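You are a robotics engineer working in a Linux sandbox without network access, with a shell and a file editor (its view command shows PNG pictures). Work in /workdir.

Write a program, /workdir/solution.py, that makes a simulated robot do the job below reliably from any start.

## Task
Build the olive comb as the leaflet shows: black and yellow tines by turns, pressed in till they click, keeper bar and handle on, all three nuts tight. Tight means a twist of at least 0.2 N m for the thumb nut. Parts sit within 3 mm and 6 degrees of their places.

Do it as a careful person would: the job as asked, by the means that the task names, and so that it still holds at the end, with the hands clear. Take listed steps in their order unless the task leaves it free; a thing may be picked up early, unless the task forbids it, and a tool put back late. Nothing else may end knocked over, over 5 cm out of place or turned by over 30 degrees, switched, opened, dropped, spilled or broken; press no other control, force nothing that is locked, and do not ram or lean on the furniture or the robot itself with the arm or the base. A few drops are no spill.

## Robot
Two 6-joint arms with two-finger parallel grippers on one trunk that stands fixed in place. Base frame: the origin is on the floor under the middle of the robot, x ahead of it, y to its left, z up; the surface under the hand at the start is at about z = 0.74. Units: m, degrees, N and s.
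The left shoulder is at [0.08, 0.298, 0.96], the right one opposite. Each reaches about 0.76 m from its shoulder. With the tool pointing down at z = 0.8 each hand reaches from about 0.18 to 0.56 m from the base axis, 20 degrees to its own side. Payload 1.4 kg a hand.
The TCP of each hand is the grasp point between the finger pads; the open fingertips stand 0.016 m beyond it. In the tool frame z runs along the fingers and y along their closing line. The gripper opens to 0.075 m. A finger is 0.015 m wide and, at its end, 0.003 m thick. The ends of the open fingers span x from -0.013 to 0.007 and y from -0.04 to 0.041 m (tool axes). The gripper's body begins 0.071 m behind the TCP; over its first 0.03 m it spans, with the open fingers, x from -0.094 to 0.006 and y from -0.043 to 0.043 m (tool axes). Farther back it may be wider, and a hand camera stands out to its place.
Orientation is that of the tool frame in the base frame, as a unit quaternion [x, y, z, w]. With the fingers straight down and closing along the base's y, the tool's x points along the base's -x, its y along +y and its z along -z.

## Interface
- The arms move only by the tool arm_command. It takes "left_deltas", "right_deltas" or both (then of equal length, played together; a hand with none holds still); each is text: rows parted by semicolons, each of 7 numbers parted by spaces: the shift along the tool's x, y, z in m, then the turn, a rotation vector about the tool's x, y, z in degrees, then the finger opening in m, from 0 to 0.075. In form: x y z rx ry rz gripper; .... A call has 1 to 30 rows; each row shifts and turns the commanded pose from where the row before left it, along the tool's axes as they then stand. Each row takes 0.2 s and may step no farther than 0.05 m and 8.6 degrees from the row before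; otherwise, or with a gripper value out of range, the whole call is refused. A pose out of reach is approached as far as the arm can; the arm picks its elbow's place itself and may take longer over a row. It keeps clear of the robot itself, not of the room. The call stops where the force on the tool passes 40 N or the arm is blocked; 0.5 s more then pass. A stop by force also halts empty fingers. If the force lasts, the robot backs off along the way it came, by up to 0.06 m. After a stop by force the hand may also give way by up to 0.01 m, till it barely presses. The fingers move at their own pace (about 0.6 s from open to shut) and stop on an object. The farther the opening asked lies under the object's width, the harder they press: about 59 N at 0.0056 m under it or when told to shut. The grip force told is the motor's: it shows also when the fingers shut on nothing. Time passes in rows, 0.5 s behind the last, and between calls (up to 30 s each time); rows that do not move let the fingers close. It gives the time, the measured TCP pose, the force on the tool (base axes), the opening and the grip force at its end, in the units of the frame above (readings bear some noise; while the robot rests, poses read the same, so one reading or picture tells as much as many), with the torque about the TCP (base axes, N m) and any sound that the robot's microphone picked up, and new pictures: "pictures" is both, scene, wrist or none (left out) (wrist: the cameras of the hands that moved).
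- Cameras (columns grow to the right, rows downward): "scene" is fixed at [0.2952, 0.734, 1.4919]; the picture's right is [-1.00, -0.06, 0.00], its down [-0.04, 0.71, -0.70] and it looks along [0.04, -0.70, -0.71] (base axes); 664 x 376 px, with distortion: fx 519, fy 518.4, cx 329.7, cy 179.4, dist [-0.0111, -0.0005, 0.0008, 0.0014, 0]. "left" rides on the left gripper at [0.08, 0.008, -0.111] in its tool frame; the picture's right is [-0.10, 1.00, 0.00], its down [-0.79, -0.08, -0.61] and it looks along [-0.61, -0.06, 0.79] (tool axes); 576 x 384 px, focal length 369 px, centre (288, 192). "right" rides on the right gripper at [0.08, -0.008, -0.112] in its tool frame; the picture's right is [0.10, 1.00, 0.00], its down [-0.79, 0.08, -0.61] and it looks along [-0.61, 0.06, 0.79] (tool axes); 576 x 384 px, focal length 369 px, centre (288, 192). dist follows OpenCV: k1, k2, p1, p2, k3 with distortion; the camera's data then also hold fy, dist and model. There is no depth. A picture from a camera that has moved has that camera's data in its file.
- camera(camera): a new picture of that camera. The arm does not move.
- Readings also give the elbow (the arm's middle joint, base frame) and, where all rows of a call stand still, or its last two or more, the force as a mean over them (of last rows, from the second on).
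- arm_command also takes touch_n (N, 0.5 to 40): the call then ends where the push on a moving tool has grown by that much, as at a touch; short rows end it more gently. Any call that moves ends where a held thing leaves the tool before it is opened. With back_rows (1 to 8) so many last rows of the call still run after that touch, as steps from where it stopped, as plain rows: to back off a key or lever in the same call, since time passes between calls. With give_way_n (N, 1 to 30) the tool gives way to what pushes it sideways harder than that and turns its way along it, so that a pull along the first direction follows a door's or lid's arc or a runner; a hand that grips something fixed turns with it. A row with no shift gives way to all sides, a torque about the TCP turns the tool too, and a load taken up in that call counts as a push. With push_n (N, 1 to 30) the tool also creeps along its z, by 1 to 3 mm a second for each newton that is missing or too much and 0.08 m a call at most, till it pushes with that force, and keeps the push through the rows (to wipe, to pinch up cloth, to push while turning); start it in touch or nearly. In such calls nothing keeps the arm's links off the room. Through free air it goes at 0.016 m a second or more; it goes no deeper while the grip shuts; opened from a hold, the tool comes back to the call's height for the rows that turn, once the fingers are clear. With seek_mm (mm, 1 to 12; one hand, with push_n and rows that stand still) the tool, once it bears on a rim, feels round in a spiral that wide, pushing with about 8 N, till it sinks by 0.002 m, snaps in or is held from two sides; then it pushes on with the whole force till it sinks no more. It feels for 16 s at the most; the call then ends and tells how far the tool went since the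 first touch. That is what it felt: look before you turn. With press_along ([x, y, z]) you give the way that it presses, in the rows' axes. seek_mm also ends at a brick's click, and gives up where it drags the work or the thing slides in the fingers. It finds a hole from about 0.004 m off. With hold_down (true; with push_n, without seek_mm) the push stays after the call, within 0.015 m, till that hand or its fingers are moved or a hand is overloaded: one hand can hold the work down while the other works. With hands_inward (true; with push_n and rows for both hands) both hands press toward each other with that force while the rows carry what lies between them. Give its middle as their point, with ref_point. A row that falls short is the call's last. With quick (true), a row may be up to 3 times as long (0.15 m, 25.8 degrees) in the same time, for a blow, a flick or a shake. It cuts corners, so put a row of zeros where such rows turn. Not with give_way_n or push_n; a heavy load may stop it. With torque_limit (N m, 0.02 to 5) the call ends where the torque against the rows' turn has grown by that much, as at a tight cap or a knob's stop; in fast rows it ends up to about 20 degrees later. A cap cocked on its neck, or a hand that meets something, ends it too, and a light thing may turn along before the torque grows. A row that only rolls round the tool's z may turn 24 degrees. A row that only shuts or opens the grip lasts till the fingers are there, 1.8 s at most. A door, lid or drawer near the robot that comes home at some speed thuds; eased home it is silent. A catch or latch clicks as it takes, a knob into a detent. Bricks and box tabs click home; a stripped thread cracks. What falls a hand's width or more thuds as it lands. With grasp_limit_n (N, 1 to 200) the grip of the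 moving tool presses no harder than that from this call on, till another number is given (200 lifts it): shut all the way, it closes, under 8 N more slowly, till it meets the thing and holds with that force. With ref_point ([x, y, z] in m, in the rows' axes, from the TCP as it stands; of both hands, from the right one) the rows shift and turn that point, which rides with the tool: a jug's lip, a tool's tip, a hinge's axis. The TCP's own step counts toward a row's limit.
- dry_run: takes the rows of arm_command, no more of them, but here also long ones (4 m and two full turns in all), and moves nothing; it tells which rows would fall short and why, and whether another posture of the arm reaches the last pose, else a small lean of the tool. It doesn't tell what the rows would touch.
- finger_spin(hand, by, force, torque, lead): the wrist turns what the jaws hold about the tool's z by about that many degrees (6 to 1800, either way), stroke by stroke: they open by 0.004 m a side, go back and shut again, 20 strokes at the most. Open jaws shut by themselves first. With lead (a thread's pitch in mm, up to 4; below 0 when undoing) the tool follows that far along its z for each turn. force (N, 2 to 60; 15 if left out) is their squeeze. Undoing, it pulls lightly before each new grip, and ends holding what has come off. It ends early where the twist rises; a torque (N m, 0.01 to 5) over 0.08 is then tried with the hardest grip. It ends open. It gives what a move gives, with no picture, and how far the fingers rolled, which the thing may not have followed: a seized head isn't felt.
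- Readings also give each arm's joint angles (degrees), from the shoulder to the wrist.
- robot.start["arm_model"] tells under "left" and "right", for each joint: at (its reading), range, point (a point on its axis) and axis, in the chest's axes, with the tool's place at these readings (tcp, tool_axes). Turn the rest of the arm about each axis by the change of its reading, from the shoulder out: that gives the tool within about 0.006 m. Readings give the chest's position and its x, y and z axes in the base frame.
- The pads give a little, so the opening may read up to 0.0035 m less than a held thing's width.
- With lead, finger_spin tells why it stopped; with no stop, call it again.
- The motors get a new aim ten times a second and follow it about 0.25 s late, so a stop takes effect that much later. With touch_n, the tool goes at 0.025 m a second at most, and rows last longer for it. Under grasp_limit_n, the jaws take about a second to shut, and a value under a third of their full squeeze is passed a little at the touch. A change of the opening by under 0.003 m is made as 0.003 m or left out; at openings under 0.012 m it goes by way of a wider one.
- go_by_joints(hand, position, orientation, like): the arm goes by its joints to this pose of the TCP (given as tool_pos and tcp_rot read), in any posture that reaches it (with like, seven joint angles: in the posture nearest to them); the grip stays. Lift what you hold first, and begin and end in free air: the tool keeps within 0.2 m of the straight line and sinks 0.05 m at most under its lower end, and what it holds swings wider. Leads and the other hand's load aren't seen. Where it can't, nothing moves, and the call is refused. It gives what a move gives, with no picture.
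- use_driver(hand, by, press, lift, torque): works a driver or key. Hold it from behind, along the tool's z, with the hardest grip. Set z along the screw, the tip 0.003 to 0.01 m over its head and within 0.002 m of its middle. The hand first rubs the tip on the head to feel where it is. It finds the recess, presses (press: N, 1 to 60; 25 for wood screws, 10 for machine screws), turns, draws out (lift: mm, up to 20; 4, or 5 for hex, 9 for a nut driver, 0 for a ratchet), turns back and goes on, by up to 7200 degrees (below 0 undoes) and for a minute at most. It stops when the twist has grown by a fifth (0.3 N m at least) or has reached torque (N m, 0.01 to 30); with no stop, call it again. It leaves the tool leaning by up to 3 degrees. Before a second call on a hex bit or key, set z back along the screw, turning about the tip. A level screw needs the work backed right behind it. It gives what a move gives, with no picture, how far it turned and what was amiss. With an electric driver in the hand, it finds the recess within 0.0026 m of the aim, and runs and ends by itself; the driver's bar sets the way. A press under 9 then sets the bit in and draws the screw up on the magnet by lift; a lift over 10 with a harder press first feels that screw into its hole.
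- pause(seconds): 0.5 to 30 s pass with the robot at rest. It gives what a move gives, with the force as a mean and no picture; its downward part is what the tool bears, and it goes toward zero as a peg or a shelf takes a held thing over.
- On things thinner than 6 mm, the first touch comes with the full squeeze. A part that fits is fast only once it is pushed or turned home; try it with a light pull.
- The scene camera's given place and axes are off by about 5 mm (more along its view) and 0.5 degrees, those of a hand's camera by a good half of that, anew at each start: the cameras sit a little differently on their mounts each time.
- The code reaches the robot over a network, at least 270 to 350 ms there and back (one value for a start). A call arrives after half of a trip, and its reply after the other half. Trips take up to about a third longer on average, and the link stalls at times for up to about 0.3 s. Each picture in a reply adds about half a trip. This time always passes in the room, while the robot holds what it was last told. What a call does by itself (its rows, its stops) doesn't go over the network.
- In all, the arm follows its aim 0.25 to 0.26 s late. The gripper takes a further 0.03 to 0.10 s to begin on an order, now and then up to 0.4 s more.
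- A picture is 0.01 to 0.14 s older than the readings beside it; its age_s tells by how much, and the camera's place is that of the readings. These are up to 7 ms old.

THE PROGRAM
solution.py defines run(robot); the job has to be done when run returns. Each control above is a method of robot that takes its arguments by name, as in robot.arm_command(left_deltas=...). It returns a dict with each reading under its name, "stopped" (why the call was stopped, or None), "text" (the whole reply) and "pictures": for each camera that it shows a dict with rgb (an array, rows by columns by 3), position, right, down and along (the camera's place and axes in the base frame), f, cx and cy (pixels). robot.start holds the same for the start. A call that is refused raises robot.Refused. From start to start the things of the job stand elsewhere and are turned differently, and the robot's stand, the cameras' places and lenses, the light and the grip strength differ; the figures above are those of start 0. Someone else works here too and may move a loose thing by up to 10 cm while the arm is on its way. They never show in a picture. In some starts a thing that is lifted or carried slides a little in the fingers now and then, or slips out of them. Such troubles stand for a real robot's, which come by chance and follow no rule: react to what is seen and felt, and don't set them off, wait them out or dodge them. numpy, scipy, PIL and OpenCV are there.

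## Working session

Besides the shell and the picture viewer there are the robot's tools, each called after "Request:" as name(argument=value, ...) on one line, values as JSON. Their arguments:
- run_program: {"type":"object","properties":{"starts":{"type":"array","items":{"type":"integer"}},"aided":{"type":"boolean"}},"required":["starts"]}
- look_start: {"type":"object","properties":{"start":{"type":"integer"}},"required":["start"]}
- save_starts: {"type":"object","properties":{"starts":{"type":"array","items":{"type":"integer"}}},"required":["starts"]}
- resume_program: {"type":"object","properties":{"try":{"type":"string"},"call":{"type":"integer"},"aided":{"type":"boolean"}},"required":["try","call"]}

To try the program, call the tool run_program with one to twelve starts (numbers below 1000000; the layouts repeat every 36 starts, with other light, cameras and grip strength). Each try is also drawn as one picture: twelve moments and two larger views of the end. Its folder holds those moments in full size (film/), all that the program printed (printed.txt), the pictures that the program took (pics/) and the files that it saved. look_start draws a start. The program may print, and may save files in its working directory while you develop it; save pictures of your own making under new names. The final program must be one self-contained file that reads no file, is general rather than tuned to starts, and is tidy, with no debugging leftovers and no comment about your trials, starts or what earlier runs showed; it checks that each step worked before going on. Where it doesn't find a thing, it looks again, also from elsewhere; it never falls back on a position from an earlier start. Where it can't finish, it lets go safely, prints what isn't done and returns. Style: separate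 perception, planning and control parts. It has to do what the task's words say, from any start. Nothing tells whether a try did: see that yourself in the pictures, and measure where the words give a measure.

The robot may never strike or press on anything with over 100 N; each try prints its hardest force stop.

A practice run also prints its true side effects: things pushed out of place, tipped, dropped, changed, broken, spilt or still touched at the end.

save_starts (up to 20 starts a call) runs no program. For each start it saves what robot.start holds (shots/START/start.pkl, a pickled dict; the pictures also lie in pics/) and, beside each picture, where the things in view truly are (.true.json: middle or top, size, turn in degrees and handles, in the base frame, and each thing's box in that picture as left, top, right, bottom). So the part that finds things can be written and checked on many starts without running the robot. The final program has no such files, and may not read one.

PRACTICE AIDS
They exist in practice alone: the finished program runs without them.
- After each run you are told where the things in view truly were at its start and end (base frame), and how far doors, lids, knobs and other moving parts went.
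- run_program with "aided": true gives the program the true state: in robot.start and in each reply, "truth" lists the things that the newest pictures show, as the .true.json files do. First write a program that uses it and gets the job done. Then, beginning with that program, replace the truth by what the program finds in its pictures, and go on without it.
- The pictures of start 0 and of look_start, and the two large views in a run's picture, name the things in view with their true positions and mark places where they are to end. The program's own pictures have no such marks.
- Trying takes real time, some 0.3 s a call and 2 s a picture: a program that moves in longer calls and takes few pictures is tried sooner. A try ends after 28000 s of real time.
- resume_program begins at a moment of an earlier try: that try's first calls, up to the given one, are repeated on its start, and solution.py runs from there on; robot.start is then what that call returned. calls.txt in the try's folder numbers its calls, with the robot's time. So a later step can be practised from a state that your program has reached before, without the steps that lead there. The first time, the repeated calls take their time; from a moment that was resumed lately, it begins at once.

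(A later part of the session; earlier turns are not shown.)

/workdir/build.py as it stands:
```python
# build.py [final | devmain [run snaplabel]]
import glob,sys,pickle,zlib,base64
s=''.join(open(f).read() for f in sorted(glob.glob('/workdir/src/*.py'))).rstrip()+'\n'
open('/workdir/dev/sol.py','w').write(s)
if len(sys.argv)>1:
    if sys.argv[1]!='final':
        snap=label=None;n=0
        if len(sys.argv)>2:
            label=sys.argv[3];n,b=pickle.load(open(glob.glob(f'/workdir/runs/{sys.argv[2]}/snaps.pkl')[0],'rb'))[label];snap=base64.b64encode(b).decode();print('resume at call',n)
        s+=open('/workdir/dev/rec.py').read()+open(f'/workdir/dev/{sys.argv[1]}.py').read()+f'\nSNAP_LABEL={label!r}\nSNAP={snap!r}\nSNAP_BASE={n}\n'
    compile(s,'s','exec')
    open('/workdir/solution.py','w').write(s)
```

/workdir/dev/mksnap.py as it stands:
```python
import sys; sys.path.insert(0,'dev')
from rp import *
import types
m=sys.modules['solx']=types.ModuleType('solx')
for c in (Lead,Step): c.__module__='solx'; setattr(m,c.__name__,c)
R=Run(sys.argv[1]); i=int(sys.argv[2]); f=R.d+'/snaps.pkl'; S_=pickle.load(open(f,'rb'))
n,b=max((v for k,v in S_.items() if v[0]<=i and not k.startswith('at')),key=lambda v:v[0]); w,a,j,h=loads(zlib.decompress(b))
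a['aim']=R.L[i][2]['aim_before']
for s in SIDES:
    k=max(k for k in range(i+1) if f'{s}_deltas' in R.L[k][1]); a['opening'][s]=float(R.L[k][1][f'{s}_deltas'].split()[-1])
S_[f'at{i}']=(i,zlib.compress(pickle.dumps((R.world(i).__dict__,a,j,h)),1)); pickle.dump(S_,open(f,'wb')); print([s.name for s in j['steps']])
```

```bash
cd /workdir && ls && ls runs | tail -20 && cat dev/x9.py && wc -l src/*.py
```

```text
build.py
dev
k0.py
mont.py
pics
runs
shots
solution.py
src
src_v0
src_v1
src_v2
src_v3
start0
tab.py
v
021_start106
021_start37
021_start38
021_start44
021_start45
021_start50
021_start51
021_start54
021_start59
021_start60
021_start77
022_start45
023_start106
023_start38
023_start44
023_start54
023_start77
023_start90
024_start44
025_start38
def main(job, rec, label):
    w, a = job.world, job.arms
    GRIPS["end"] = Grips(SHAPES["head"], 2, grips_at([(143, 0, 21)], 41, 11.5, (0, 180), (-30, -20, *LEANS)))
    step = job.steps[2]; job.steps = [step]
    job.arrange(); job.fit(step)
    r = NutRunner(job.hands, step)
    def note(lab):
        tw = Arms.twist.__closure__[0].cell_contents(a, r.side, r.nut[:3, 3]); F = a.reply[r.side + '_contact_force']
        a.view(r.side); n = truth('nut', r.nut[:3, 3])[0]; h = truth('head')[0]
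        say('AT', lab, 'hand %.0f' % (r.angle() / DEG), 'nut %d' % ((n[1] - h[1]) % 360), '%.3f' % n[0][2], 'head %d' % h[1], 'tw %.2f' % tw)
    def aim():
        for _ in range(4):
            try: return r.aim()
            except Lost as l: job.lookout.find_again(l.name)
    aim(); note('first')
    try: r.run_down()
    except Trouble as t: say('AT', t)
    for force, angles in ((10, (0, 8, 16, 24, 32, 44)), (10, (8, 20, 32, 44)), (10, (8, 20, 32, 44, 30, 20, 8, -6, -20))):
        aim(); note('open'); r.grip(FULL_GRIP)
        for x in angles:
            r.bear(np.array([x, x]) * DEG, force); note('%d/%d' % (force, x))
        r.bear([r.angle() - 4 * DEG * np.sign(x)] * 3, np.linspace(force, 0, 3)); r.release(4)
    aim(); note('open')
   208 src/a_geometry.py
   296 src/b_shapes.py
   672 src/c_perception.py
   158 src/d_planning.py
   425 src/e_grips.py
   194 src/f_control.py
   539 src/g_job.py
  2492 total
```

```bash
cd /workdir && cat src/g_job.py
```

```text
# =============================================================================================
# Job: looking for things
# =============================================================================================

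SEARCH_SPOTS = np.array(level([(0.3, -0.28), (0.5, -0.45), (0.5, -0.12), (0.3, 0.28), (0.5, 0.4),
                               (0.5, 0.12), (0.3, 0), (0.68, -0.25), (0.3, -0.55)], TABLE_Z))
BACK_OF_TABLE = np.array(level([(0.8, -0.15), (0.8, 0.2)], TABLE_Z + 0.1))


class Lookout:
    """Moves the cameras to find things."""

    def __init__(self, world, arms):
        self.world, self.arms = world, arms

    def survey(self, start):
        """Find all things, and what the cameras and the arms' readings are off by."""
        world, arms = self.world, self.arms
        world.start_over()
        for side in SIDES:
            over_table = shift(0.35, ARM_BASE[side][1, 3], 0.97) @ leaning(0, 0)
            arms.travel(side, over_table, alone=False)
            world.mount[side] = fit_mount(side, [(arms.view(side), world.gap[side])])
            arms.park(side)
        for name in ("head", "bar", "handle", "rack", *NUTS):
            world.put(name, np.eye(4))
        for colour, slots in RACK_SLOTS.items():
            for tine, slot in zip((t for t in TINES if TINES[t] == colour), slots):
                world.put(tine, slot, spread(0.2, 0.1, 0.5, 0), "rack")
        scenes = [arms.view("scene"), arms.view("scene", start)]
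        world.put("head", [*candidates(world, scenes, "head", WORK_AREA), on_table(0.4, 0, 0)][0])
        find_leaflet(world, scenes)
        self.find("head", scenes, "right")
        self.calibrate("right", "head", (50, -50))
        right = self.overviews(SEARCH_SPOTS[:3])
        for name in (*NUTS, "handle", "bar"):
            self.find(name, scenes[:1] + right, "right")
        left = self.overviews(SEARCH_SPOTS[3:5])
        self.find("rack", scenes[:1] + left, "left")
        self.calibrate("left", "rack", (50, -50))
        self.link_arms()
        if not find_leaflet(world, scenes):
            find_leaflet(world, self.overviews(BACK_OF_TABLE))
        find_table(world, scenes[:1] + right + left)

    def overviews(self, spots):
        return list(filter(None, [self.view_of(spot, 0.42) for spot in spots]))

    def calibrate(self, side, name, rolls):
        """Look at a thing from several sides, which shows what the arm's readings are off by."""
        for roll in rolls:
            self.spot(side, name, self.world.pose(name), 0.3, roll * DEG)

    def link_arms(self):
        """Let the arms look at the head by turns, which ties together what the two of them see."""
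        world, head = self.world, self.world.pose("head")
        view = self.view_of(head[:3, 3], 0.3, "left")
        if not (view and recognise(world, view, "head", head, unmoved=True)):
            raise Lost("head")
        self.calibrate("left", "head", [-50])
        view = self.view_of(head[:3, 3], 0.3, "right")
        if not (view and track(world, view, "head")):
            raise Lost("head")

    def view_of(self, point, distance, side=None, roll=0.0):
        """A view of a point from a hand's camera, or None."""
        side = side or next(filter(self.world.held, SIDES), nearer_side(point))
        tool = viewpoint(self.world, side, point, distance, roll)
        if tool is None:
            return None
        self.arms.travel(side, tool)
        return self.arms.view(side)

    def spot(self, side, name, middle, distance, roll=0.0):
        """A view towards a pose in which a thing was made out, or None."""
        world, view = self.world, self.view_of(middle[:3, 3], distance, side, roll)
        if view and (track(world, view, name) or recognise(world, view, name, world.pose(name))):
            return view
        return None

    def searching_views(self, first):
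        yield first
        for side in itertools.filterfalse(self.world.held, SIDES):
            self.arms.park(side)
        yield [self.arms.view("scene")]
        for spot in SEARCH_SPOTS:
            yield [self.view_of(spot, 0.4, roll=25 * DEG)]

    def find(self, name, first, side=None):
        """Search for a thing in some first views and then all over, and make sure from near."""
        for views in self.searching_views(first):
            for place in candidates(self.world, filter(None, views), name, WORK_AREA)[:2]:
                near = self.view_of(place[:3, 3], 0.32, side)
                if near and recognise(self.world, near, name, place):
                    return
        raise Lost(name)

    def find_again(self, name, side=None):
        world, before = self.world, self.world.pose(name)
        view = self.view_of(before[:3, 3], 0.36, side)
        if not (view and (recognise(world, view, name, before) or track(world, view, name))):
            self.find(name, [view], side)

    def review(self, side, point):
        """Make sure that no loose part has been moved from round about a point."""
        view = self.view_of(point, 0.33, side)
        for name in self.world.loose_parts() if view else ():
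            if track(self.world, view, name) is False:
                raise Lost(name)

    def glance(self, side, name):
        """Look at a thing, and at what the hand holds, from where the hand is.

        Tells whether the thing showed well.
        """
        view = self.arms.view(side)
        if self.world.held(side):
            track(self.world, view, self.world.held(side))
        before = self.world.pose(name)
        seen = track(self.world, view, name)
        if not seen and stretch(self.world.joints[side]) > 0.1:
            seen = recognise(self.world, view, name, before, unmoved=True) or seen
        if seen is False or displacement(name, before, self.world.pose(name)) > 14 * MM:
            raise Lost(name)
        return seen

    def make_sure(self, side, name):
        """Glance at a thing; if that leaves doubt, look at it from a better place."""
        before = self.world.pose(name)
        if not self.glance(side, name):
            self.find_again(name, side)
            if displacement(name, before, self.world.pose(name)) > 14 * MM:
                raise Lost(name)

    def sits(self, side, step):
        """Whether a part shows on its seat."""
        for roll in (0, 50 * DEG, -50 * DEG):
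            view = self.spot(side, "head", self.world.pose(step.name), 0.24, roll)
            height = view and height_over_seat(self.world, view, step.name, step.seat)
            if height is not None and height < 3 * MM:
                return True
        return False


# =============================================================================================
# Job: handling things
# =============================================================================================

CARRY_Z = TABLE_Z + 15 * MM
POISED_Z = TABLE_Z + 36 * MM     # open fingers are just above the things that lie on the table
HOVER = 5 * MM
FEELING = [shift(radius * MM * np.cos(2.4 * i), radius * MM * np.sin(2.4 * i))
           for i, radius in enumerate([0, 0, 0, *np.linspace(0.8, 2.6, 9)])]
STIRRING = [shift(radius * MM * np.cos(4.5 * radius), radius * MM * np.sin(4.5 * radius))
            for radius in 4 * np.sqrt(np.linspace(0, 1, 30))]
LIGHT_PUSH = 4


class Hands:
    """Takes things, one at a time, and puts them where they should go."""

    def __init__(self, world, arms, lookout):
        self.world, self.arms, self.lookout = world, arms, lookout
        self.side, self.grip, self.origin = "left", None, None
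        self.intent = np.eye(4)     # the tool pose that the last move was for

    @property
    def load(self):
        return self.world.held(self.side)

    @property
    def leading_point(self):
        """The point of the load that has to find its seat, in the tool's frame."""
        return (self.world.place[self.load] @ shift(y=HANDLE_HOLE * (self.load == "handle")))[:3, 3]

    def reach_for(self, side, name, hold, opening, back, alone=True):
        """Bring the open fingers round a thing, guided by the hand's camera."""
        world, arms, base = self.world, self.arms, self.world.parent[name] or name

        def tool():
            return world.pose(name) @ hold

        self.intent = tool()
        least = TABLE_Z if length(arms.miss(side, world.pose(name))) < 50 * MM else TRAVEL_Z
        arms.travel(side, stand_off(world, side, tool(), back), least, alone)
        self.lookout.make_sure(side, base)
        self.side, arms.opening[side] = side, opening
        if base == name:
            arms.travel(side, raised(world, side, tool(), POISED_Z), TABLE_Z, alone)
            self.lookout.glance(side, name)
            arms.settle(side, raised(world, side, tool(), POISED_Z), 3 * MM)
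        arms.travel(side, tool(), TABLE_Z, alone)
        if base not in ("head", *NUTS):     # these show badly from so near
            self.lookout.glance(side, base)
        if length(arms.miss(side, tool()) * [1, 1, 0.7]) > 7 * MM:
            raise Lost(base)
        arms.settle(side, tool(), 1.2 * MM)

    def take(self, name, choice):
        """Grip a thing as planned."""
        world, arms, grips = self.world, self.arms, GRIPS[name]
        side, grip, turned = SIDES[choice[0]], choice[1], grips.turns[choice[2]]
        hold, width, base = grips.tools[grip, 0], grips.widths[grip], world.parent[name] or name
        self.reach_for(side, name, turned @ hold, width + TAKING, 70 * MM)
        arms.set_fingers(side, 0)
        world.jostle(base, TOUCHED)
        if abs(world.gap[side] - width + MM) > 3 * MM:
            arms.set_fingers(side, width + TAKING)
            raise Lost(base)
        self.grip, self.origin = grip, (world.parent[name], world.place[name])
        world.put(name, world.pose(name) @ turned)
        world.clasp(name, side, hold, GRIPPED)

    def best_turn(self, place, rise):
        """Of the turns that leave the load alike, the one that suits the hand at a place."""
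        costs = costs_at(self.world, self.load, place, LEAVING, rise)
        choice = cheapest(costs[SIDES.index(self.side), self.grip])
        if not choice:
            raise Trouble(f"the place of the {self.load} is out of reach")
        return GRIPS[self.load].turns[choice]

    def set_down(self, place):
        """Lay the load on the table."""
        tool = place @ self.best_turn(place, 0.0) @ inverse(self.world.place[self.load])
        self.arms.travel(self.side, shift(z=HOVER) @ tool, CARRY_Z)
        self.arms.glide(self.side, shift(z=-MM) @ tool, 6 * MM, free=False)
        self.let_go(None, place)

    def insert(self, base, seat, rise, enough):
        """Let the load down onto its seat on another thing, feeling round till it sinks enough."""
        world, arms, side, name = self.world, self.arms, self.side, self.load
        seat = seat @ self.best_turn(world.pose(base) @ seat, rise)

        def tool(height):
            return shift(z=height) @ world.pose(base) @ seat @ inverse(world.place[name])

        def sink(aside):
            """Lower the load till it meets something; returns how far above its seat that is."""
            for height in [*np.arange(rise - 10 * MM, 8 * MM, -22 * MM), -MM]:
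                if arms.miss(side, tool(0))[2] > height:
                    arms.glide(side, aside @ tool(height), 6 * MM, free=False)
                if arms.miss(side, tool(0))[2] > height + 5 * MM:
                    break
            return arms.miss(side, tool(0))[2]

        self.intent = tool(0)
        for count, aside in enumerate(FEELING):
            if count % 4 == 0:
                offsets = (25 * MM, 45 * MM) if name == "bar" else (55 * MM, 0)
                arms.travel(side, stand_off(world, side, tool(rise + HOVER), *offsets), CARRY_Z)
                self.lookout.make_sure(side, base)
                arms.travel(side, tool(rise + HOVER), CARRY_Z)
                arms.settle(side, tool(rise + HOVER), 2 * MM, self.leading_point)
            self.lookout.glance(side, base)
            arms.settle(side, aside @ tool(rise + HOVER), 0.8 * MM, self.leading_point)
            above = sink(aside)
            if above > enough and name == "handle":
                arms.bear_down(side, STIRRING @ tool(above), world.pose(side)[:3, 3], LIGHT_PUSH)
                world.jostle(base, 2 * TOUCHED)
                above = sink(aside)
            if above < enough:
                return
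            world.jostle(base, TOUCHED / 2)
            arms.glide(side, aside @ tool(rise + HOVER))
        raise Trouble(f"the {name} does not go onto its seat")

    def let_go(self, base, place):
        """Open the fingers, and note where the load now is."""
        world, name = self.world, self.load
        world.put(name, place, SEATED if base else np.zeros(6), base)
        world.jostle(base or name, TOUCHED if base else NUDGED)
        self.arms.set_fingers(self.side, GRIPS[name].widths[self.grip] + LEAVING)

    def put_back(self):
        base, place = self.origin
        if base:
            self.insert(base, place, TINE_PEG, 5 * MM)
            self.let_go(base, place)
        else:
            self.set_down(place)

    def move(self, name, place):
        """Take a thing to another place on the table."""
        choice = plan_grip(self.world, name, place)
        if not choice:
            raise Trouble(f"the {name} cannot be moved")
        self.lookout.review(SIDES[choice[0]], place[:3, 3])
        self.take(name, choice)
        self.set_down(place)
        self.lookout.find_again(name, self.side)

    def slide(self, name, side, hold, opening, way):
        """Touch a thing, and take it along the table."""
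        world, arms = self.world, self.arms
        self.reach_for(side, name, shift(z=HOVER) @ hold, opening, 50 * MM)
        start = world.pose(name)
        tools = between(start, way @ start, np.linspace(-0.35, 1.2, 20).clip(0, 1)) @ hold
        push = LIGHT_PUSH * (name in NUTS) * ramp(np.arange(len(tools)), -1, 2)
        arms.glide(side, tools[0], free=False)
        arms.bear_down(side, tools, start[:3, 3], push)
        arms.glide(side, shift(z=HOVER) @ tools[-1])
        world.place[name] = way @ start
        world.jostle(name, NUDGED)
        self.lookout.find_again(name, side)

    def bring_within_reach(self, name):
        """If no hand can grip a loose part well, slide it, or take away what lies before it."""
        for reserve in (AMPLE, SCANT, SCANT, SCANT):
            if can_take(self.world, name, reserve):
                break
            if sliding := plan_slide(self.world, name, reserve):
                self.slide(name, *sliding)
            elif reserve == SCANT and (clearing := plan_clearing(self.world, name)):
                self.move(*clearing)


# =============================================================================================
# Job: turning a nut
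# =============================================================================================

THREAD = 6.5 * MM       # a nut rests on its stud this far above its seat, till it is turned
SNUG = 0.15             # N m by which the twist grows when a nut has come down
TIGHT = 0.32            # N m as they are read, which is with the wrist's friction
WRINGS = 3              # at first much of the twist can be mere rubbing, so one is not enough
HOLD_DOWN = 10          # N that keep the comb from swerving under the hand that wrings


class NutRunner:
    """Runs a nut down its stud, stroke by stroke, and tightens it."""

    def __init__(self, hands, step):
        self.world, self.arms, self.hands, self.step = hands.world, hands.arms, hands, step
        self.side = self.hold = self.span = None
        self.twists = []        # what the nut has borne since it became snug

    @property
    def nut(self):
        return self.world.pose(self.step.name)

    @property
    def height(self):
        return self.world.place[self.step.name][2, 3] - self.step.seat[2, 3]

    def tools(self, angles):
        return np.array([self.nut @ turn(z=-angle) @ self.hold for angle in angles])

    def bear(self, angles, forces, **options):
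        return self.arms.bear_down(self.side, self.tools(angles), self.nut[:3, 3], forces, **options)

    def aim(self):
        """Put one hand's open fingers astride an end of the comb, and the other's round the nut."""
        world, hands, name = self.world, self.hands, self.step.name
        plan = plan_stroke(world, self.step)
        if not plan:
            raise Trouble(f"the {name} cannot be turned where it is")
        self.side, self.hold, self.span, post = plan

        def off_post():
            return length(self.arms.miss(OTHER[self.side], world.pose("head") @ post))

        if off_post() > 12 * MM:
            hands.reach_for(OTHER[self.side], "head", post, GRIPS["end"].widths[0], 70 * MM)
        hands.reach_for(self.side, name, self.hold, NUT_WIDTH + LEAVING, 55 * MM, alone=False)
        if off_post() > 18 * MM:
            raise Lost("head")

    def grip(self, squeeze):
        self.arms.set_fingers(self.side, 0, squeeze)
        if abs(self.world.gap[self.side] - NUT_WIDTH + MM) > 3 * MM:
            self.arms.set_fingers(self.side, NUT_WIDTH + LEAVING)
            raise Lost("head")

    def angle(self):
        return -yaw_of(inverse(self.nut) @ self.world.pose(self.side) @ inverse(self.hold))

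    def release(self, drift):
        """Let go of the nut, and note how far it has gone down and the head may have turned."""
        world, name = self.world, self.step.name
        sunk = min(PITCH * self.angle() / (2 * np.pi), self.height)
        self.arms.set_fingers(self.side, NUT_WIDTH + LEAVING)
        world.place[name] = shift(z=-sunk) @ world.place[name]
        world.loosen_about("head", self.nut, spread(1.5, 0, 0, drift))

    def stroke(self):
        """Grip the nut, turn it and let it go. Tells whether it became snug."""
        self.grip(FULL_GRIP if self.height < 1.4 * PITCH else 15)
        free = self.bear(np.arange(self.span, DEG, -15 * DEG)[::-1], 0, torque_limit=SNUG)
        snug = "torque" in (self.arms.reply["stopped"] or "")
        self.release(0.6 if free else 3)
        if not free and not snug:
            raise Trouble(f"the {self.side} arm was stopped as it turned the {self.step.name}")
        return snug

    def run_down(self):
        turned = 0.0
        for strokes in itertools.count():
            if strokes % 4 == 0:
                self.aim()
            else:
                back = self.tools(np.arange(0, self.span - DEG, 15 * DEG)[::-1])
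                self.arms.follow(self.side, self.world.joints_for(self.side, back)[0], quick=True)
            if self.stroke():
                return
            turned += self.span
            if turned / (2 * np.pi) > 1.6 * THREAD / PITCH:
                raise Trouble(f"the {self.step.name} does not take the thread")

    def wring(self):
        """Turn the snug nut on with the hardest grip. Returns the twist that it bears."""
        self.aim()
        self.grip(FULL_GRIP)
        angles = np.arange(-10, 61, 5).clip(0, 45) * DEG
        self.bear(angles, HOLD_DOWN * ramp(np.arange(len(angles)), -1, 2))
        twist = self.arms.twist(self.side, self.nut[:3, 3])
        self.bear([self.angle() - 4 * DEG] * 3, np.linspace(HOLD_DOWN, 0, 3))
        self.release(4)
        return twist

    def tighten(self):
        for _ in range(2 * WRINGS + 1):
            if len(self.twists) >= WRINGS and self.twists[-1] >= TIGHT:
                return
            if not self.twists:
                self.run_down()
            twist = self.wring()
            self.twists = [*self.twists, twist] if twist > SNUG else []
        raise Trouble(f"the {self.step.name} does not get tight")


# =============================================================================================
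# Job: the steps
# =============================================================================================

SURVEYS, TRIES = 3, 12


class Job:
    def __init__(self, robot):
        self.start = robot.start
        self.world = World(robot.start["pictures"]["scene"])
        self.arms = Arms(robot, self.world)
        self.lookout = Lookout(self.world, self.arms)
        self.hands = Hands(self.world, self.arms, self.lookout)
        self.steps, self.runners = None, {}
        self.arranged = 0       # the number of next steps for which the things are well placed

    def build(self):
        self.look_round()
        while self.steps:
            self.persist(self.steps[0])
            self.steps.pop(0)

    def look_round(self):
        for _ in range(SURVEYS):
            try:
                self.lookout.survey(self.start)
                self.steps = leaflet_steps(self.world)
                return
            except Trouble as new:
                trouble = new
        raise trouble

    def persist(self, step):
        """Do a step; after trouble, set right what can be set right and go on with it."""
        trouble = None
        for _ in range(TRIES):
            try:
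                if isinstance(trouble, Lost):
                    self.lookout.find_again(trouble.name)
                elif trouble and self.hands.load:
                    with contextlib.suppress(Trouble):
                        self.hands.put_back()
                return self.do(step)
            except Trouble as new:
                trouble, self.arranged = new, 0
                self.world.mishaps.append(self.hands.intent)
        raise trouble

    def arrange(self):
        for name in self.world.loose_parts():
            self.hands.bring_within_reach(name)
        moves, served = plan_arrangement(self.world, self.steps)
        for name, place in moves:
            self.hands.move(name, place)
        self.arranged = served

    def do(self, step):
        if self.arranged <= 0 and not self.hands.load:
            self.arrange()
        if self.world.parent[step.name] != "head":
            self.fit(step)
        if step.name in NUTS:
            self.runners.setdefault(step.name, NutRunner(self.hands, step)).tighten()
            self.arranged = 0       # the head has crept while the nut was turned
        if step.name not in TINES and not self.lookout.sits(self.hands.side, step):
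            raise Trouble(f"the {step.name} does not sit on its seat")
        self.arranged -= 1

    def fit(self, step):
        world, arms, hands, name = self.world, self.arms, self.hands, step.name
        if hands.load not in (None, name):
            hands.put_back()
        if not hands.load:
            choice = plan_grip(world, name, world.pose("head") @ step.seat, step.rise)
            if not choice:
                raise Trouble(f"the {name} or its seat is out of reach")
            hands.take(name, choice)
        clicks = arms.clicks
        hands.insert("head", step.seat, step.rise, step.enough)
        for force in (22, 29, 36) if name in TINES else ():
            if arms.clicks == clicks:
                arms.press(hands.side, world.pose(name)[:3, 3], force)
        if name in TINES and arms.clicks == clicks:
            raise Trouble(f"the {name} does not click")
        hands.let_go("head", shift(z=THREAD * (name in NUTS)) @ step.seat)

    def withdraw(self):
        """Let go of what is still held, and take the hands clear."""
        with contextlib.suppress(Trouble):
            if self.hands.load:
                self.hands.put_back()
        for side in SIDES:
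            with contextlib.suppress(Trouble):
                if self.world.held(side):
                    self.arms.touch_down(side)
                    self.hands.let_go(None, self.world.pose(self.hands.load))
                self.arms.park(side)


def run(robot):
    job = Job(robot)
    try:
        job.build()
    except (Trouble, robot.Refused) as trouble:
        undone = ", ".join(step.name for step in job.steps) if job.steps else "the whole comb"
        print(f"Stopped because {trouble}. Not done: {undone}.")
    job.withdraw()
```

```bash
cd /workdir && cat src/f_control.py && cat dev/rec.py && cat dev/x4.py dev/x5.py
```

```text
# =============================================================================================
# Control
# =============================================================================================

STIFFNESS = np.array([80, 80, 80, 40, 10, 10.0])    # N m per radian that a joint is off its aim
FULL_GRIP = 200


class Lead:
    """Learns how far each joint's aim has to be ahead of the posture that is wanted: by a bias that
    wanders, and by the joint's friction, the way that it last moved."""

    def __init__(self):
        self.way = np.zeros(6)
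        self.terms = np.tile([0.0, 1.0], (6, 1))
        self.covariance = np.tile(np.diag([0.5 * DEG, 0.5])**2, (6, 1, 1))

    def factors(self, joints):
        friction = np.array([0.12, 0.05 + 0.035 * abs(sag_loads(joints)[0]), 0.15, 0.1, 0.15, 0.2])
        return np.c_[np.ones(6), self.way * friction * DEG]

    def aims(self, now, path):
        out = []
        for joints in path:
            moving = abs(joints - now) > 0.04 * DEG
            self.way = np.where(moving, np.sign(joints - now), self.way)
            now = np.where(moving, joints, now)
            out.append(joints + (self.terms * self.factors(joints)).sum(1))
        return out

    def doubt(self, angle):
        self.covariance[:, 0, 0] += angle**2

    def learn(self, wanted, reached):
        factors = self.factors(wanted)
        shared = np.einsum("nij,nj->ni", self.covariance, factors)
        gain = shared / ((shared * factors).sum(1, keepdims=True) + (0.08 * DEG)**2)
        self.covariance -= gain[:, :, None] * shared[:, None]
        self.terms = np.clip(self.terms + gain * np.clip(wanted - reached, -DEG, DEG)[:, None],
                             [-3 * DEG, 0], [3 * DEG, 3])


def rows_through(aims, quick):
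    """The shifts and turns that lead from aim to aim, none of them longer than a row may be."""
    rows = []
    for start, end in itertools.pairwise(link_frames(joints)[-1] for joints in aims):
        step = inverse(start) @ end
        size = max(length(step[:3, 3]) / 0.049, length(rotation_vector(step)) / (8.55 * DEG))
        tools = between(start, end, np.linspace(0, 1, int(size / (3 if quick else 1)) + 2))
        steps = inverse(tools[:-1]) @ tools[1:]
        rows += list(np.c_[steps[:, :3, 3], rotation_vector(steps) / DEG])
    return rows


class Arms:
    """Turns joint paths into rows, and hands the readings on to the world."""

    def __init__(self, robot, world):
        self.robot, self.world = robot, world
        self.reply = None
        self.take_readings(robot.start)
        self.aim = dict(world.joints)
        self.lead = {side: Lead() for side in SIDES}
        self.opening = dict.fromkeys(SIDES, OPEN)
        self.clicks = 0

    def take_readings(self, reply):
        self.reply = reply
        for side in SIDES:
            angles = np.delete(reply[f"{side}_joint angles"], 2)
            coarse = link_frames((angles - READING_ZEROS) * READING_SIGNS[side] * DEG)[-1]
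            rotation = Rotation.from_quat(reply[f"{side}_tcp_rot"]).as_matrix() + coarse[:3, :3]
            tool = from_axes(rotation.T, reply[f"{side}_tool_pos"])
            self.world.read_arm(side, solve_joints(inverse(ARM_BASE[side]) @ tool)[0],
                                reply[f"{side}_finger_gap"])

    def view(self, camera, reply=None):
        view = View(camera, (reply or self.robot.camera(camera=camera))["pictures"][camera])
        if camera in SIDES:
            mount, load = self.world.mount[camera], self.world.held(camera)
            view.hide_fingers(mount, self.world.gap[camera])
            if load:
                view.cover(SHAPES[load], inverse(mount) @ self.world.place[load])
        view.classify(self.world.eye(camera))
        return view

    def play(self, side, aims, **options):
        """Send an arm through these aims. Tells whether nothing stopped it."""
        rows = rows_through([self.aim[side], *aims], options.get("quick"))
        for first in range(0, len(rows), 30):
            text = "; ".join(" ".join(f"{value:.6f}" for value in (*row, self.opening[side]))
                             for row in rows[first:first + 30])
            self.take_readings(self.robot.arm_command(**{f"{side}_deltas": text}, **options))
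            self.clicks += any(sound in self.reply["text"] for sound in ("snap", "click"))
            if self.reply["stopped"] or "out of reach" in self.reply["text"]:
                self.aim[side] = self.world.joints[side]
                self.lead[side].terms[:, 0] = 0
                self.lead[side].doubt(0.5 * DEG)
                self.mind_load(side)
                return False
        self.aim[side] = aims[-1]
        self.mind_load(side)
        return True

    def mind_load(self, side):
        name = self.world.held(side)
        if name and self.world.gap[side] < 0.5 * GRIPS[name].widths.min():
            x, y, _ = self.world.pose(name)[:3, 3]
            self.world.put(name, on_table(x, y, 0) @ LYING[name])
            raise Lost(name)

    def follow(self, side, path, free=True, **options):
        """Play a path. If it ends in free air, learn from the miss."""
        start, lead = self.world.joints[side], self.lead[side]
        lead.doubt((0.06 + 0.4 * length(path[-1] - start)) * DEG)
        arrived = self.play(side, lead.aims(start, path), **options)
        if arrived and free:
            lead.learn(path[-1], self.world.joints[side])
        return arrived

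    def check(self, side, goal):
        lowest = apply(goal, self.world.shape(side).corners)[:, 2].min()
        if lowest < TABLE_Z - 6 * MM or not in_reach(self.world, side, goal, 0):
            raise Trouble(f"the {side} arm cannot go where it should")

    def park(self, side):
        if length(self.world.pose(side)[:3, 3] - parking(side)[:3, 3]) > 60 * MM:
            self.travel(side, parking(side), alone=False)

    def travel(self, side, goal, least=TRAVEL_Z, alone=True):
        """Go over the things to a pose, no lower than a height, with the other arm out of the way."""
        self.check(side, goal)
        if alone:
            self.park(OTHER[side])
        path = [self.world.joints[side]]
        for leg, stride in zip(travel_path(self.world, side, goal, least), (24, 38, 16)):
            if abs(leg[-1] - path[-1]).max() > 0.02 * DEG:
                path += list(paced(np.vstack([path[-1], leg]), stride * MM))
        if not self.follow(side, path[1:] or path):
            raise Trouble(f"the {side} arm was stopped on its way")

    def glide(self, side, goal, stride=8 * MM, **options):
        """Move the tool in a straight line."""
        self.check(side, goal)
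        path = straight_path(self.world, side, self.world.pose(side), goal)
        return self.follow(side, paced(np.vstack([self.world.joints[side], path]), stride), **options)

    def miss(self, side, goal, point=np.zeros(3)):
        """How far a point that rides with the tool is from where it would be at a goal."""
        return (apply(self.world.pose(side), point[None]) - apply(goal, point[None]))[0]

    def settle(self, side, goal, within, point=np.zeros(3)):
        """Bring the tool to a pose, till a point that rides with it is where it should be."""
        for _ in range(5):
            if length(self.miss(side, goal, point) * [1, 1, 0.4]) < within:
                break
            self.glide(side, goal)

    def touch_down(self, side):
        """Let the tool sink till it, or what it holds, meets something."""
        tool = self.world.pose(side)
        self.glide(side, shift(z=TABLE_Z + 22 * MM - tool[2, 3]) @ tool, free=False, touch_n=6)

    def set_fingers(self, side, opening, squeeze=FULL_GRIP):
        self.opening[side] = opening
        self.lead[side].doubt(0.2 * DEG)        # the load may change
        self.play(side, [self.aim[side]] * 2, grasp_limit_n=squeeze)

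    def leverage(self, side, joints, point):
        """How far the aim has to be ahead for each newton of a push down at a point."""
        twists, down = joint_twists(self.world.arm_frames(side, joints)), np.array([0, 0, -1.0])
        return twists.T @ np.r_[down, np.cross(point, down)] / STIFFNESS

    def press(self, side, point, force):
        """Push straight down at a point and ease off again."""
        ahead = force * self.leverage(side, self.world.joints[side], point)
        shares = (0.15, 0.3, 0.45, 0.6, 0.75, 0.9, 1, 1, 1, 0.75, 0.5, 0.25, 0.1, 0)
        self.play(side, [self.aim[side] + share * ahead for share in shares])

    def bear_down(self, side, tools, point, forces, **options):
        """Go through tool poses, and push down at a point with one force, or one for each."""
        path = self.world.joints_for(side, np.array(tools))[0]
        forces = np.broadcast_to(forces, len(path))
        aims = self.lead[side].aims(self.world.joints[side], path)
        return self.play(side, [aim + force * self.leverage(side, joints, point)
                                for aim, joints, force in zip(aims, path, forces)], **options)

    def twist(self, side, point):
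        """The torque (N m) that the hand puts on what it holds, clockwise round a point."""
        lever = self.world.pose(side)[:3, 3] - point
        return (self.reply[f"{side}_ft_torque"]
                + np.cross(lever, self.reply[f"{side}_contact_force"]))[2]

# ---------------- dev only
import pickle, time as _time, traceback, base64, zlib
np.set_printoptions(precision=2, suppress=True, linewidth=200)
_OUT = []
import sys as _sys, types as _types
_m = _sys.modules['solx'] = _types.ModuleType('solx')
for _c in (Lead, Step): _c.__module__ = 'solx'; setattr(_m, _c.__name__, _c)
_REC = None
def say(*a):
    _OUT.append('[%d %.0f] ' % (len(_REC.log) - 1, _REC.t) + ' '.join(('%.2f' % x) if isinstance(x, float) else str(x) for x in a))
class Rec:
    def __init__(s, robot):
        global _REC
        _REC = s
        s.robot = robot; s.start = robot.start; s.Refused = robot.Refused; s.log = [('start', {}, robot.start)]; s.t = robot.start.get('time', 0); s.snaps = {}; s.job = None; s.t0 = _time.time()
    def __getattr__(s, name):
        def f(**kw):
            r = getattr(s.robot, name)(**kw)
            k = dict(r); s.t = r.get('time', s.t)
            if r.get('pictures'):
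                k['pictures'] = {c: {**p, 'rgb': None} for c, p in r['pictures'].items()}
                if s.job: k['world'] = zlib.compress(pickle.dumps(s.job.world.__dict__), 1)
            if s.job: k['aim_before'] = dict(s.job.arms.aim)
            k['real'] = _time.time() - s.t0
            s.log.append((name, kw, k))
            extra = [l for l in r['text'].split('\n') if 'out of reach' in l or not l.startswith(('time', 'left', 'right', 'chest', 'stops so', 'stopped'))]
            if name != 'camera' and (extra or r.get('stopped')): say('  TEXT', r.get('stopped') or '', '|'.join(extra)[:300])
            return r
        return f
    def snap(s, label):
        j = s.job
        s.snaps[label] = (len(s.log) - 1 + SNAP_BASE * (s.start['time'] > 0), zlib.compress(pickle.dumps((j.world.__dict__, {k: v for k, v in j.arms.__dict__.items() if k not in ('robot', 'world', 'reply')}, {k: v for k, v in j.__dict__.items() if k not in ('arms', 'world', 'lookout', 'hands', 'start', 'runners')}, {k: v for k, v in j.hands.__dict__.items() if k not in ('arms', 'world', 'lookout')})), 1))
        say('SNAP', label); say('  stretch', *[j.world.errors[h][STRETCH] / DEG for h in SIDES])
    def save(s):
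        say('real time', _time.time() - s.t0, 'cpu', _time.process_time(), 'pictures', sum(len(r.get('pictures') or ()) for _, _, r in s.log))
        pickle.dump(s.log, open('log.pkl', 'wb')); pickle.dump(s.snaps, open('snaps.pkl', 'wb')); open('out.txt', 'w').write('\n'.join(_OUT) + '\n')
_fitted = fitted
_M = []
def fitted(*a, **k):
    t, m = _fitted(*a, **k); _M.append('%d/%d' % (m.shown, m.expected)); return t, m
def _seeing(f):
    def g(world, view, name, *a, **k):
        before = world.place[name]; _M.clear()
        tool = world.pose(view.camera)
        ok = f(world, view, name, *a, **k); d = inverse(before) @ world.place[name]
        say('  ' + f.__name__, view.camera, name, ok, *_M, (d[:3, 3] / MM).round(1), (rotation_vector(d) / DEG).round(1), 'arm', ((world.pose(view.camera) - tool)[:3, 3] / MM).round(1))
        return ok
    return g
track, recognise = _seeing(track), _seeing(recognise)
def _moving(f):
    def g(self, side, goal, *a, **k):
        r = f(self, side, goal, *a, **k)
        say('   ', f.__name__, side[0], (goal[:3, 3] / MM).round(), 'lean %d' % round(np.arccos(min(1, -goal[2, 2])) / DEG), 'miss', (self.miss(side, goal) / MM).round(1), 'bias', (self.lead[side].terms[:, 0] / DEG).round(1), self.lead[side].terms[:, 1].round(1), 'F', self.reply[side + '_contact_force'], 'gap %.1f' % (self.world.gap[side] / MM))
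        return r
    return g
Arms.travel, Arms.glide = _moving(Arms.travel), _moving(Arms.glide)
def _short(x):
    if isinstance(x, np.ndarray): return '(%.3f %.3f %d)' % (x[0, 3], x[1, 3], yaw_of(x) / DEG) if x.shape == (4, 4) else str(x.round(3)) if x.size < 7 else 'arr%d' % len(x)
    if isinstance(x, Step): return x.name
    if isinstance(x, View): return 'v'
    if isinstance(x, (tuple, list)): return '(' + ' '.join(map(_short, x)) + ')'
    return '%.4f' % x if isinstance(x, float) else str(x)[:30]
def _traced(f):
    def g(self, *a, **k):
        say('>', f.__name__, *map(_short, a))
        r = f(self, *a, **k)
        if r is not None: say('<', f.__name__, _short(r))
        return r
    return g
for _c, _names in ((Hands, 'take insert set_down let_go move put_back slide'), (NutRunner, 'wring run_down'), (Lookout, 'survey find_again find sits review'), (Arms, 'press twist')):
    for _n in _names.split():
        if hasattr(_c, _n): setattr(_c, _n, _traced(getattr(_c, _n)))
_hos = height_over_seat
def height_over_seat(world, view, name, seat):
    _M.clear(); h = _hos(world, view, name, seat); say('  HEIGHT', name, h and float(h / MM), *_M, truth(name[:3], world.pose(name)[:3, 3])); return h
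_pa = plan_arrangement
def plan_arrangement(world, steps):
    t = _time.process_time(); m = _pa(world, steps); say('  PLAN', _short(m[::-1]), 'cpu', _time.process_time() - t); return m
_do = Job.do
def _do2(self, step):
    try: return _do(self, step)
    except Trouble as t:
        say('TROUBLE', t, [f.name for f in traceback.extract_tb(t.__traceback__) if f.name != 'g'][2:]); _REC.snap('trouble%d' % (len(_REC.log) - 1)); raise
Job.do = _do2
def truth(name, near=None):
    for _, _, r in _REC.log[::-1]:
        if r.get('pictures'):
            ts = [t for t in r.get('truth') or [] if name in t['name']]
            if near is not None: ts = sorted(ts, key=lambda t: length(np.array(t['centre']) - near))[:1]
            return [(t['centre'], t['yaw'], t['tilt']) for t in ts]
def run(robot):
    rec = Rec(robot)
    try:
        resumed = robot.start.get('time', 1) > 0
        if resumed:
            first = robot.start if 'left_tool_pos' in robot.start else robot.pause(seconds=0.5)
            rec.start = {**first, 'pictures': {'scene': dict(right=[1, 0, 0], down=[0, 1, 0], along=[0, 0, 1], position=[0, 0, 0])}}
        job = rec.job = Job(rec)
        if SNAP and resumed:
            w, a, j, h = pickle.loads(zlib.decompress(base64.b64decode(SNAP)))
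            job.world.__dict__.update(w); job.arms.__dict__.update(a); job.__dict__.update(j); job.hands.__dict__.update(h)
        main(job, rec, SNAP_LABEL if resumed else None)
    except Exception:
        say(traceback.format_exc()); print(_OUT[-1][-200:])
    finally:
        rec.save()
def main(job, rec, label):
    w, a = job.world, job.arms
    if not label:
        job.look_round(); rec.snap('surveyed')
    try:
        while job.steps:
            rec.snap(job.steps[0].name)
            job.persist(job.steps[0]); job.steps.pop(0)
        print('done')
    except Trouble as t: print('GAVE UP', t); say('GAVE UP', t)
    job.withdraw()
def main(job, rec, label):
    w, a = job.world, job.arms
    if not label:
        job.look_round(); rec.snap('surveyed'); job.steps = job.steps[11:]
    try:
        while job.steps:
            rec.snap(job.steps[0].name)
            job.persist(job.steps[0]); job.steps.pop(0)
        print('done')
    except Trouble as t: print('GAVE UP', t); say('GAVE UP', t)
    job.withdraw()
```

```bash
cd /workdir && export OMP_NUM_THREADS=1 && python dev/mksnap.py 023_start38 71 && python build.py x9 023_start38 at71
```

```text
['yellow tine 5', 'yellow tine 4', 'yellow tine 3', 'yellow tine 2', 'yellow tine 1', 'black tine 6', 'black tine 5', 'black tine 4', 'black tine 3', 'black tine 2', 'black tine 1', 'bar', 'nut 2', 'nut 1', 'handle', 'nut 3']
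resume at call 71
```

Request:
resume_program(try="023_start38", call=71, aided=true)

```text
start 38: the program ran to its end; ended at 230 s after 15 calls; force stops 0; side effects: none; picture: runs/026_start38/film.png
truly, at the start (base frame, m): comb head middle [0.483, -0.196, 0.767], turned -165.0 degrees; keeper bar middle [0.329, -0.482, 0.746], turned -82.0 degrees; comb handle middle [0.478, -0.445, 0.753], turned 27.0 degrees; long tine middle [0.576, 0.188, 0.794], turned -103.0 degrees; long tine middle [0.568, 0.153, 0.794], turned -103.0 degrees; long tine middle [0.56, 0.118, 0.794], turned -103.0 degrees; long tine middle [0.552, 0.082, 0.794], turned -103.0 degrees; long tine middle [0.544, 0.047, 0.794], turned -103.0 degrees; long tine middle [0.536, 0.012, 0.794], turned -103.0 degrees; short tine middle [0.525, 0.181, 0.783], turned -103.0 degrees; short tine middle [0.517, 0.146, 0.783], turned -103.0 degrees; short tine middle [0.509, 0.111, 0.783], turned -103.0 degrees; short tine middle [0.501, 0.076, 0.783], turned -103.0 degrees; short tine middle [0.493, 0.041, 0.783], turned -103.0 degrees; thumb nut middle [0.624, -0.399, 0.748], turned 77.0 degrees; tine board middle [0.532, 0.105, 0.748], turned -103.0 degrees
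truly, at the end (base frame, m): comb head middle [0.461, -0.156, 0.767], turned 130.0 degrees; keeper bar middle [0.329, -0.482, 0.746], turned -82.0 degrees; comb handle middle [0.478, -0.445, 0.753], turned 27.0 degrees; long tine middle [0.576, 0.188, 0.794], turned -103.0 degrees; long tine middle [0.568, 0.153, 0.794], turned -103.0 degrees; long tine middle [0.559, 0.118, 0.794], turned -103.0 degrees; long tine middle [0.551, 0.082, 0.794], turned -103.0 degrees; long tine middle [0.543, 0.047, 0.794], turned -103.0 degrees; long tine middle [0.535, 0.012, 0.794], turned -103.0 degrees; short tine middle [0.525, 0.181, 0.783], turned -103.0 degrees; short tine middle [0.517, 0.146, 0.783], turned -103.0 degrees; short tine middle [0.435, -0.178, 0.792], turned -140.0 degrees; short tine middle [0.501, 0.076, 0.783], turned -103.0 degrees; short tine middle [0.493, 0.04, 0.783], turned -103.0 degrees; thumb nut middle [0.624, -0.399, 0.748], turned 77.0 degrees; thumb nut middle [0.501, -0.61, 0.748], turned 87.0 degrees
.tools[..., 2, 2])    # a leaning hand feels less
              ~~~~~~~~^~~~~~~~~~~~~~~~~~~~~~~~~~~~~~~~~~~~~~~~~~~~
ValueError: operands could not be broadcast together with shapes (2,16,24) (8,24)
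```

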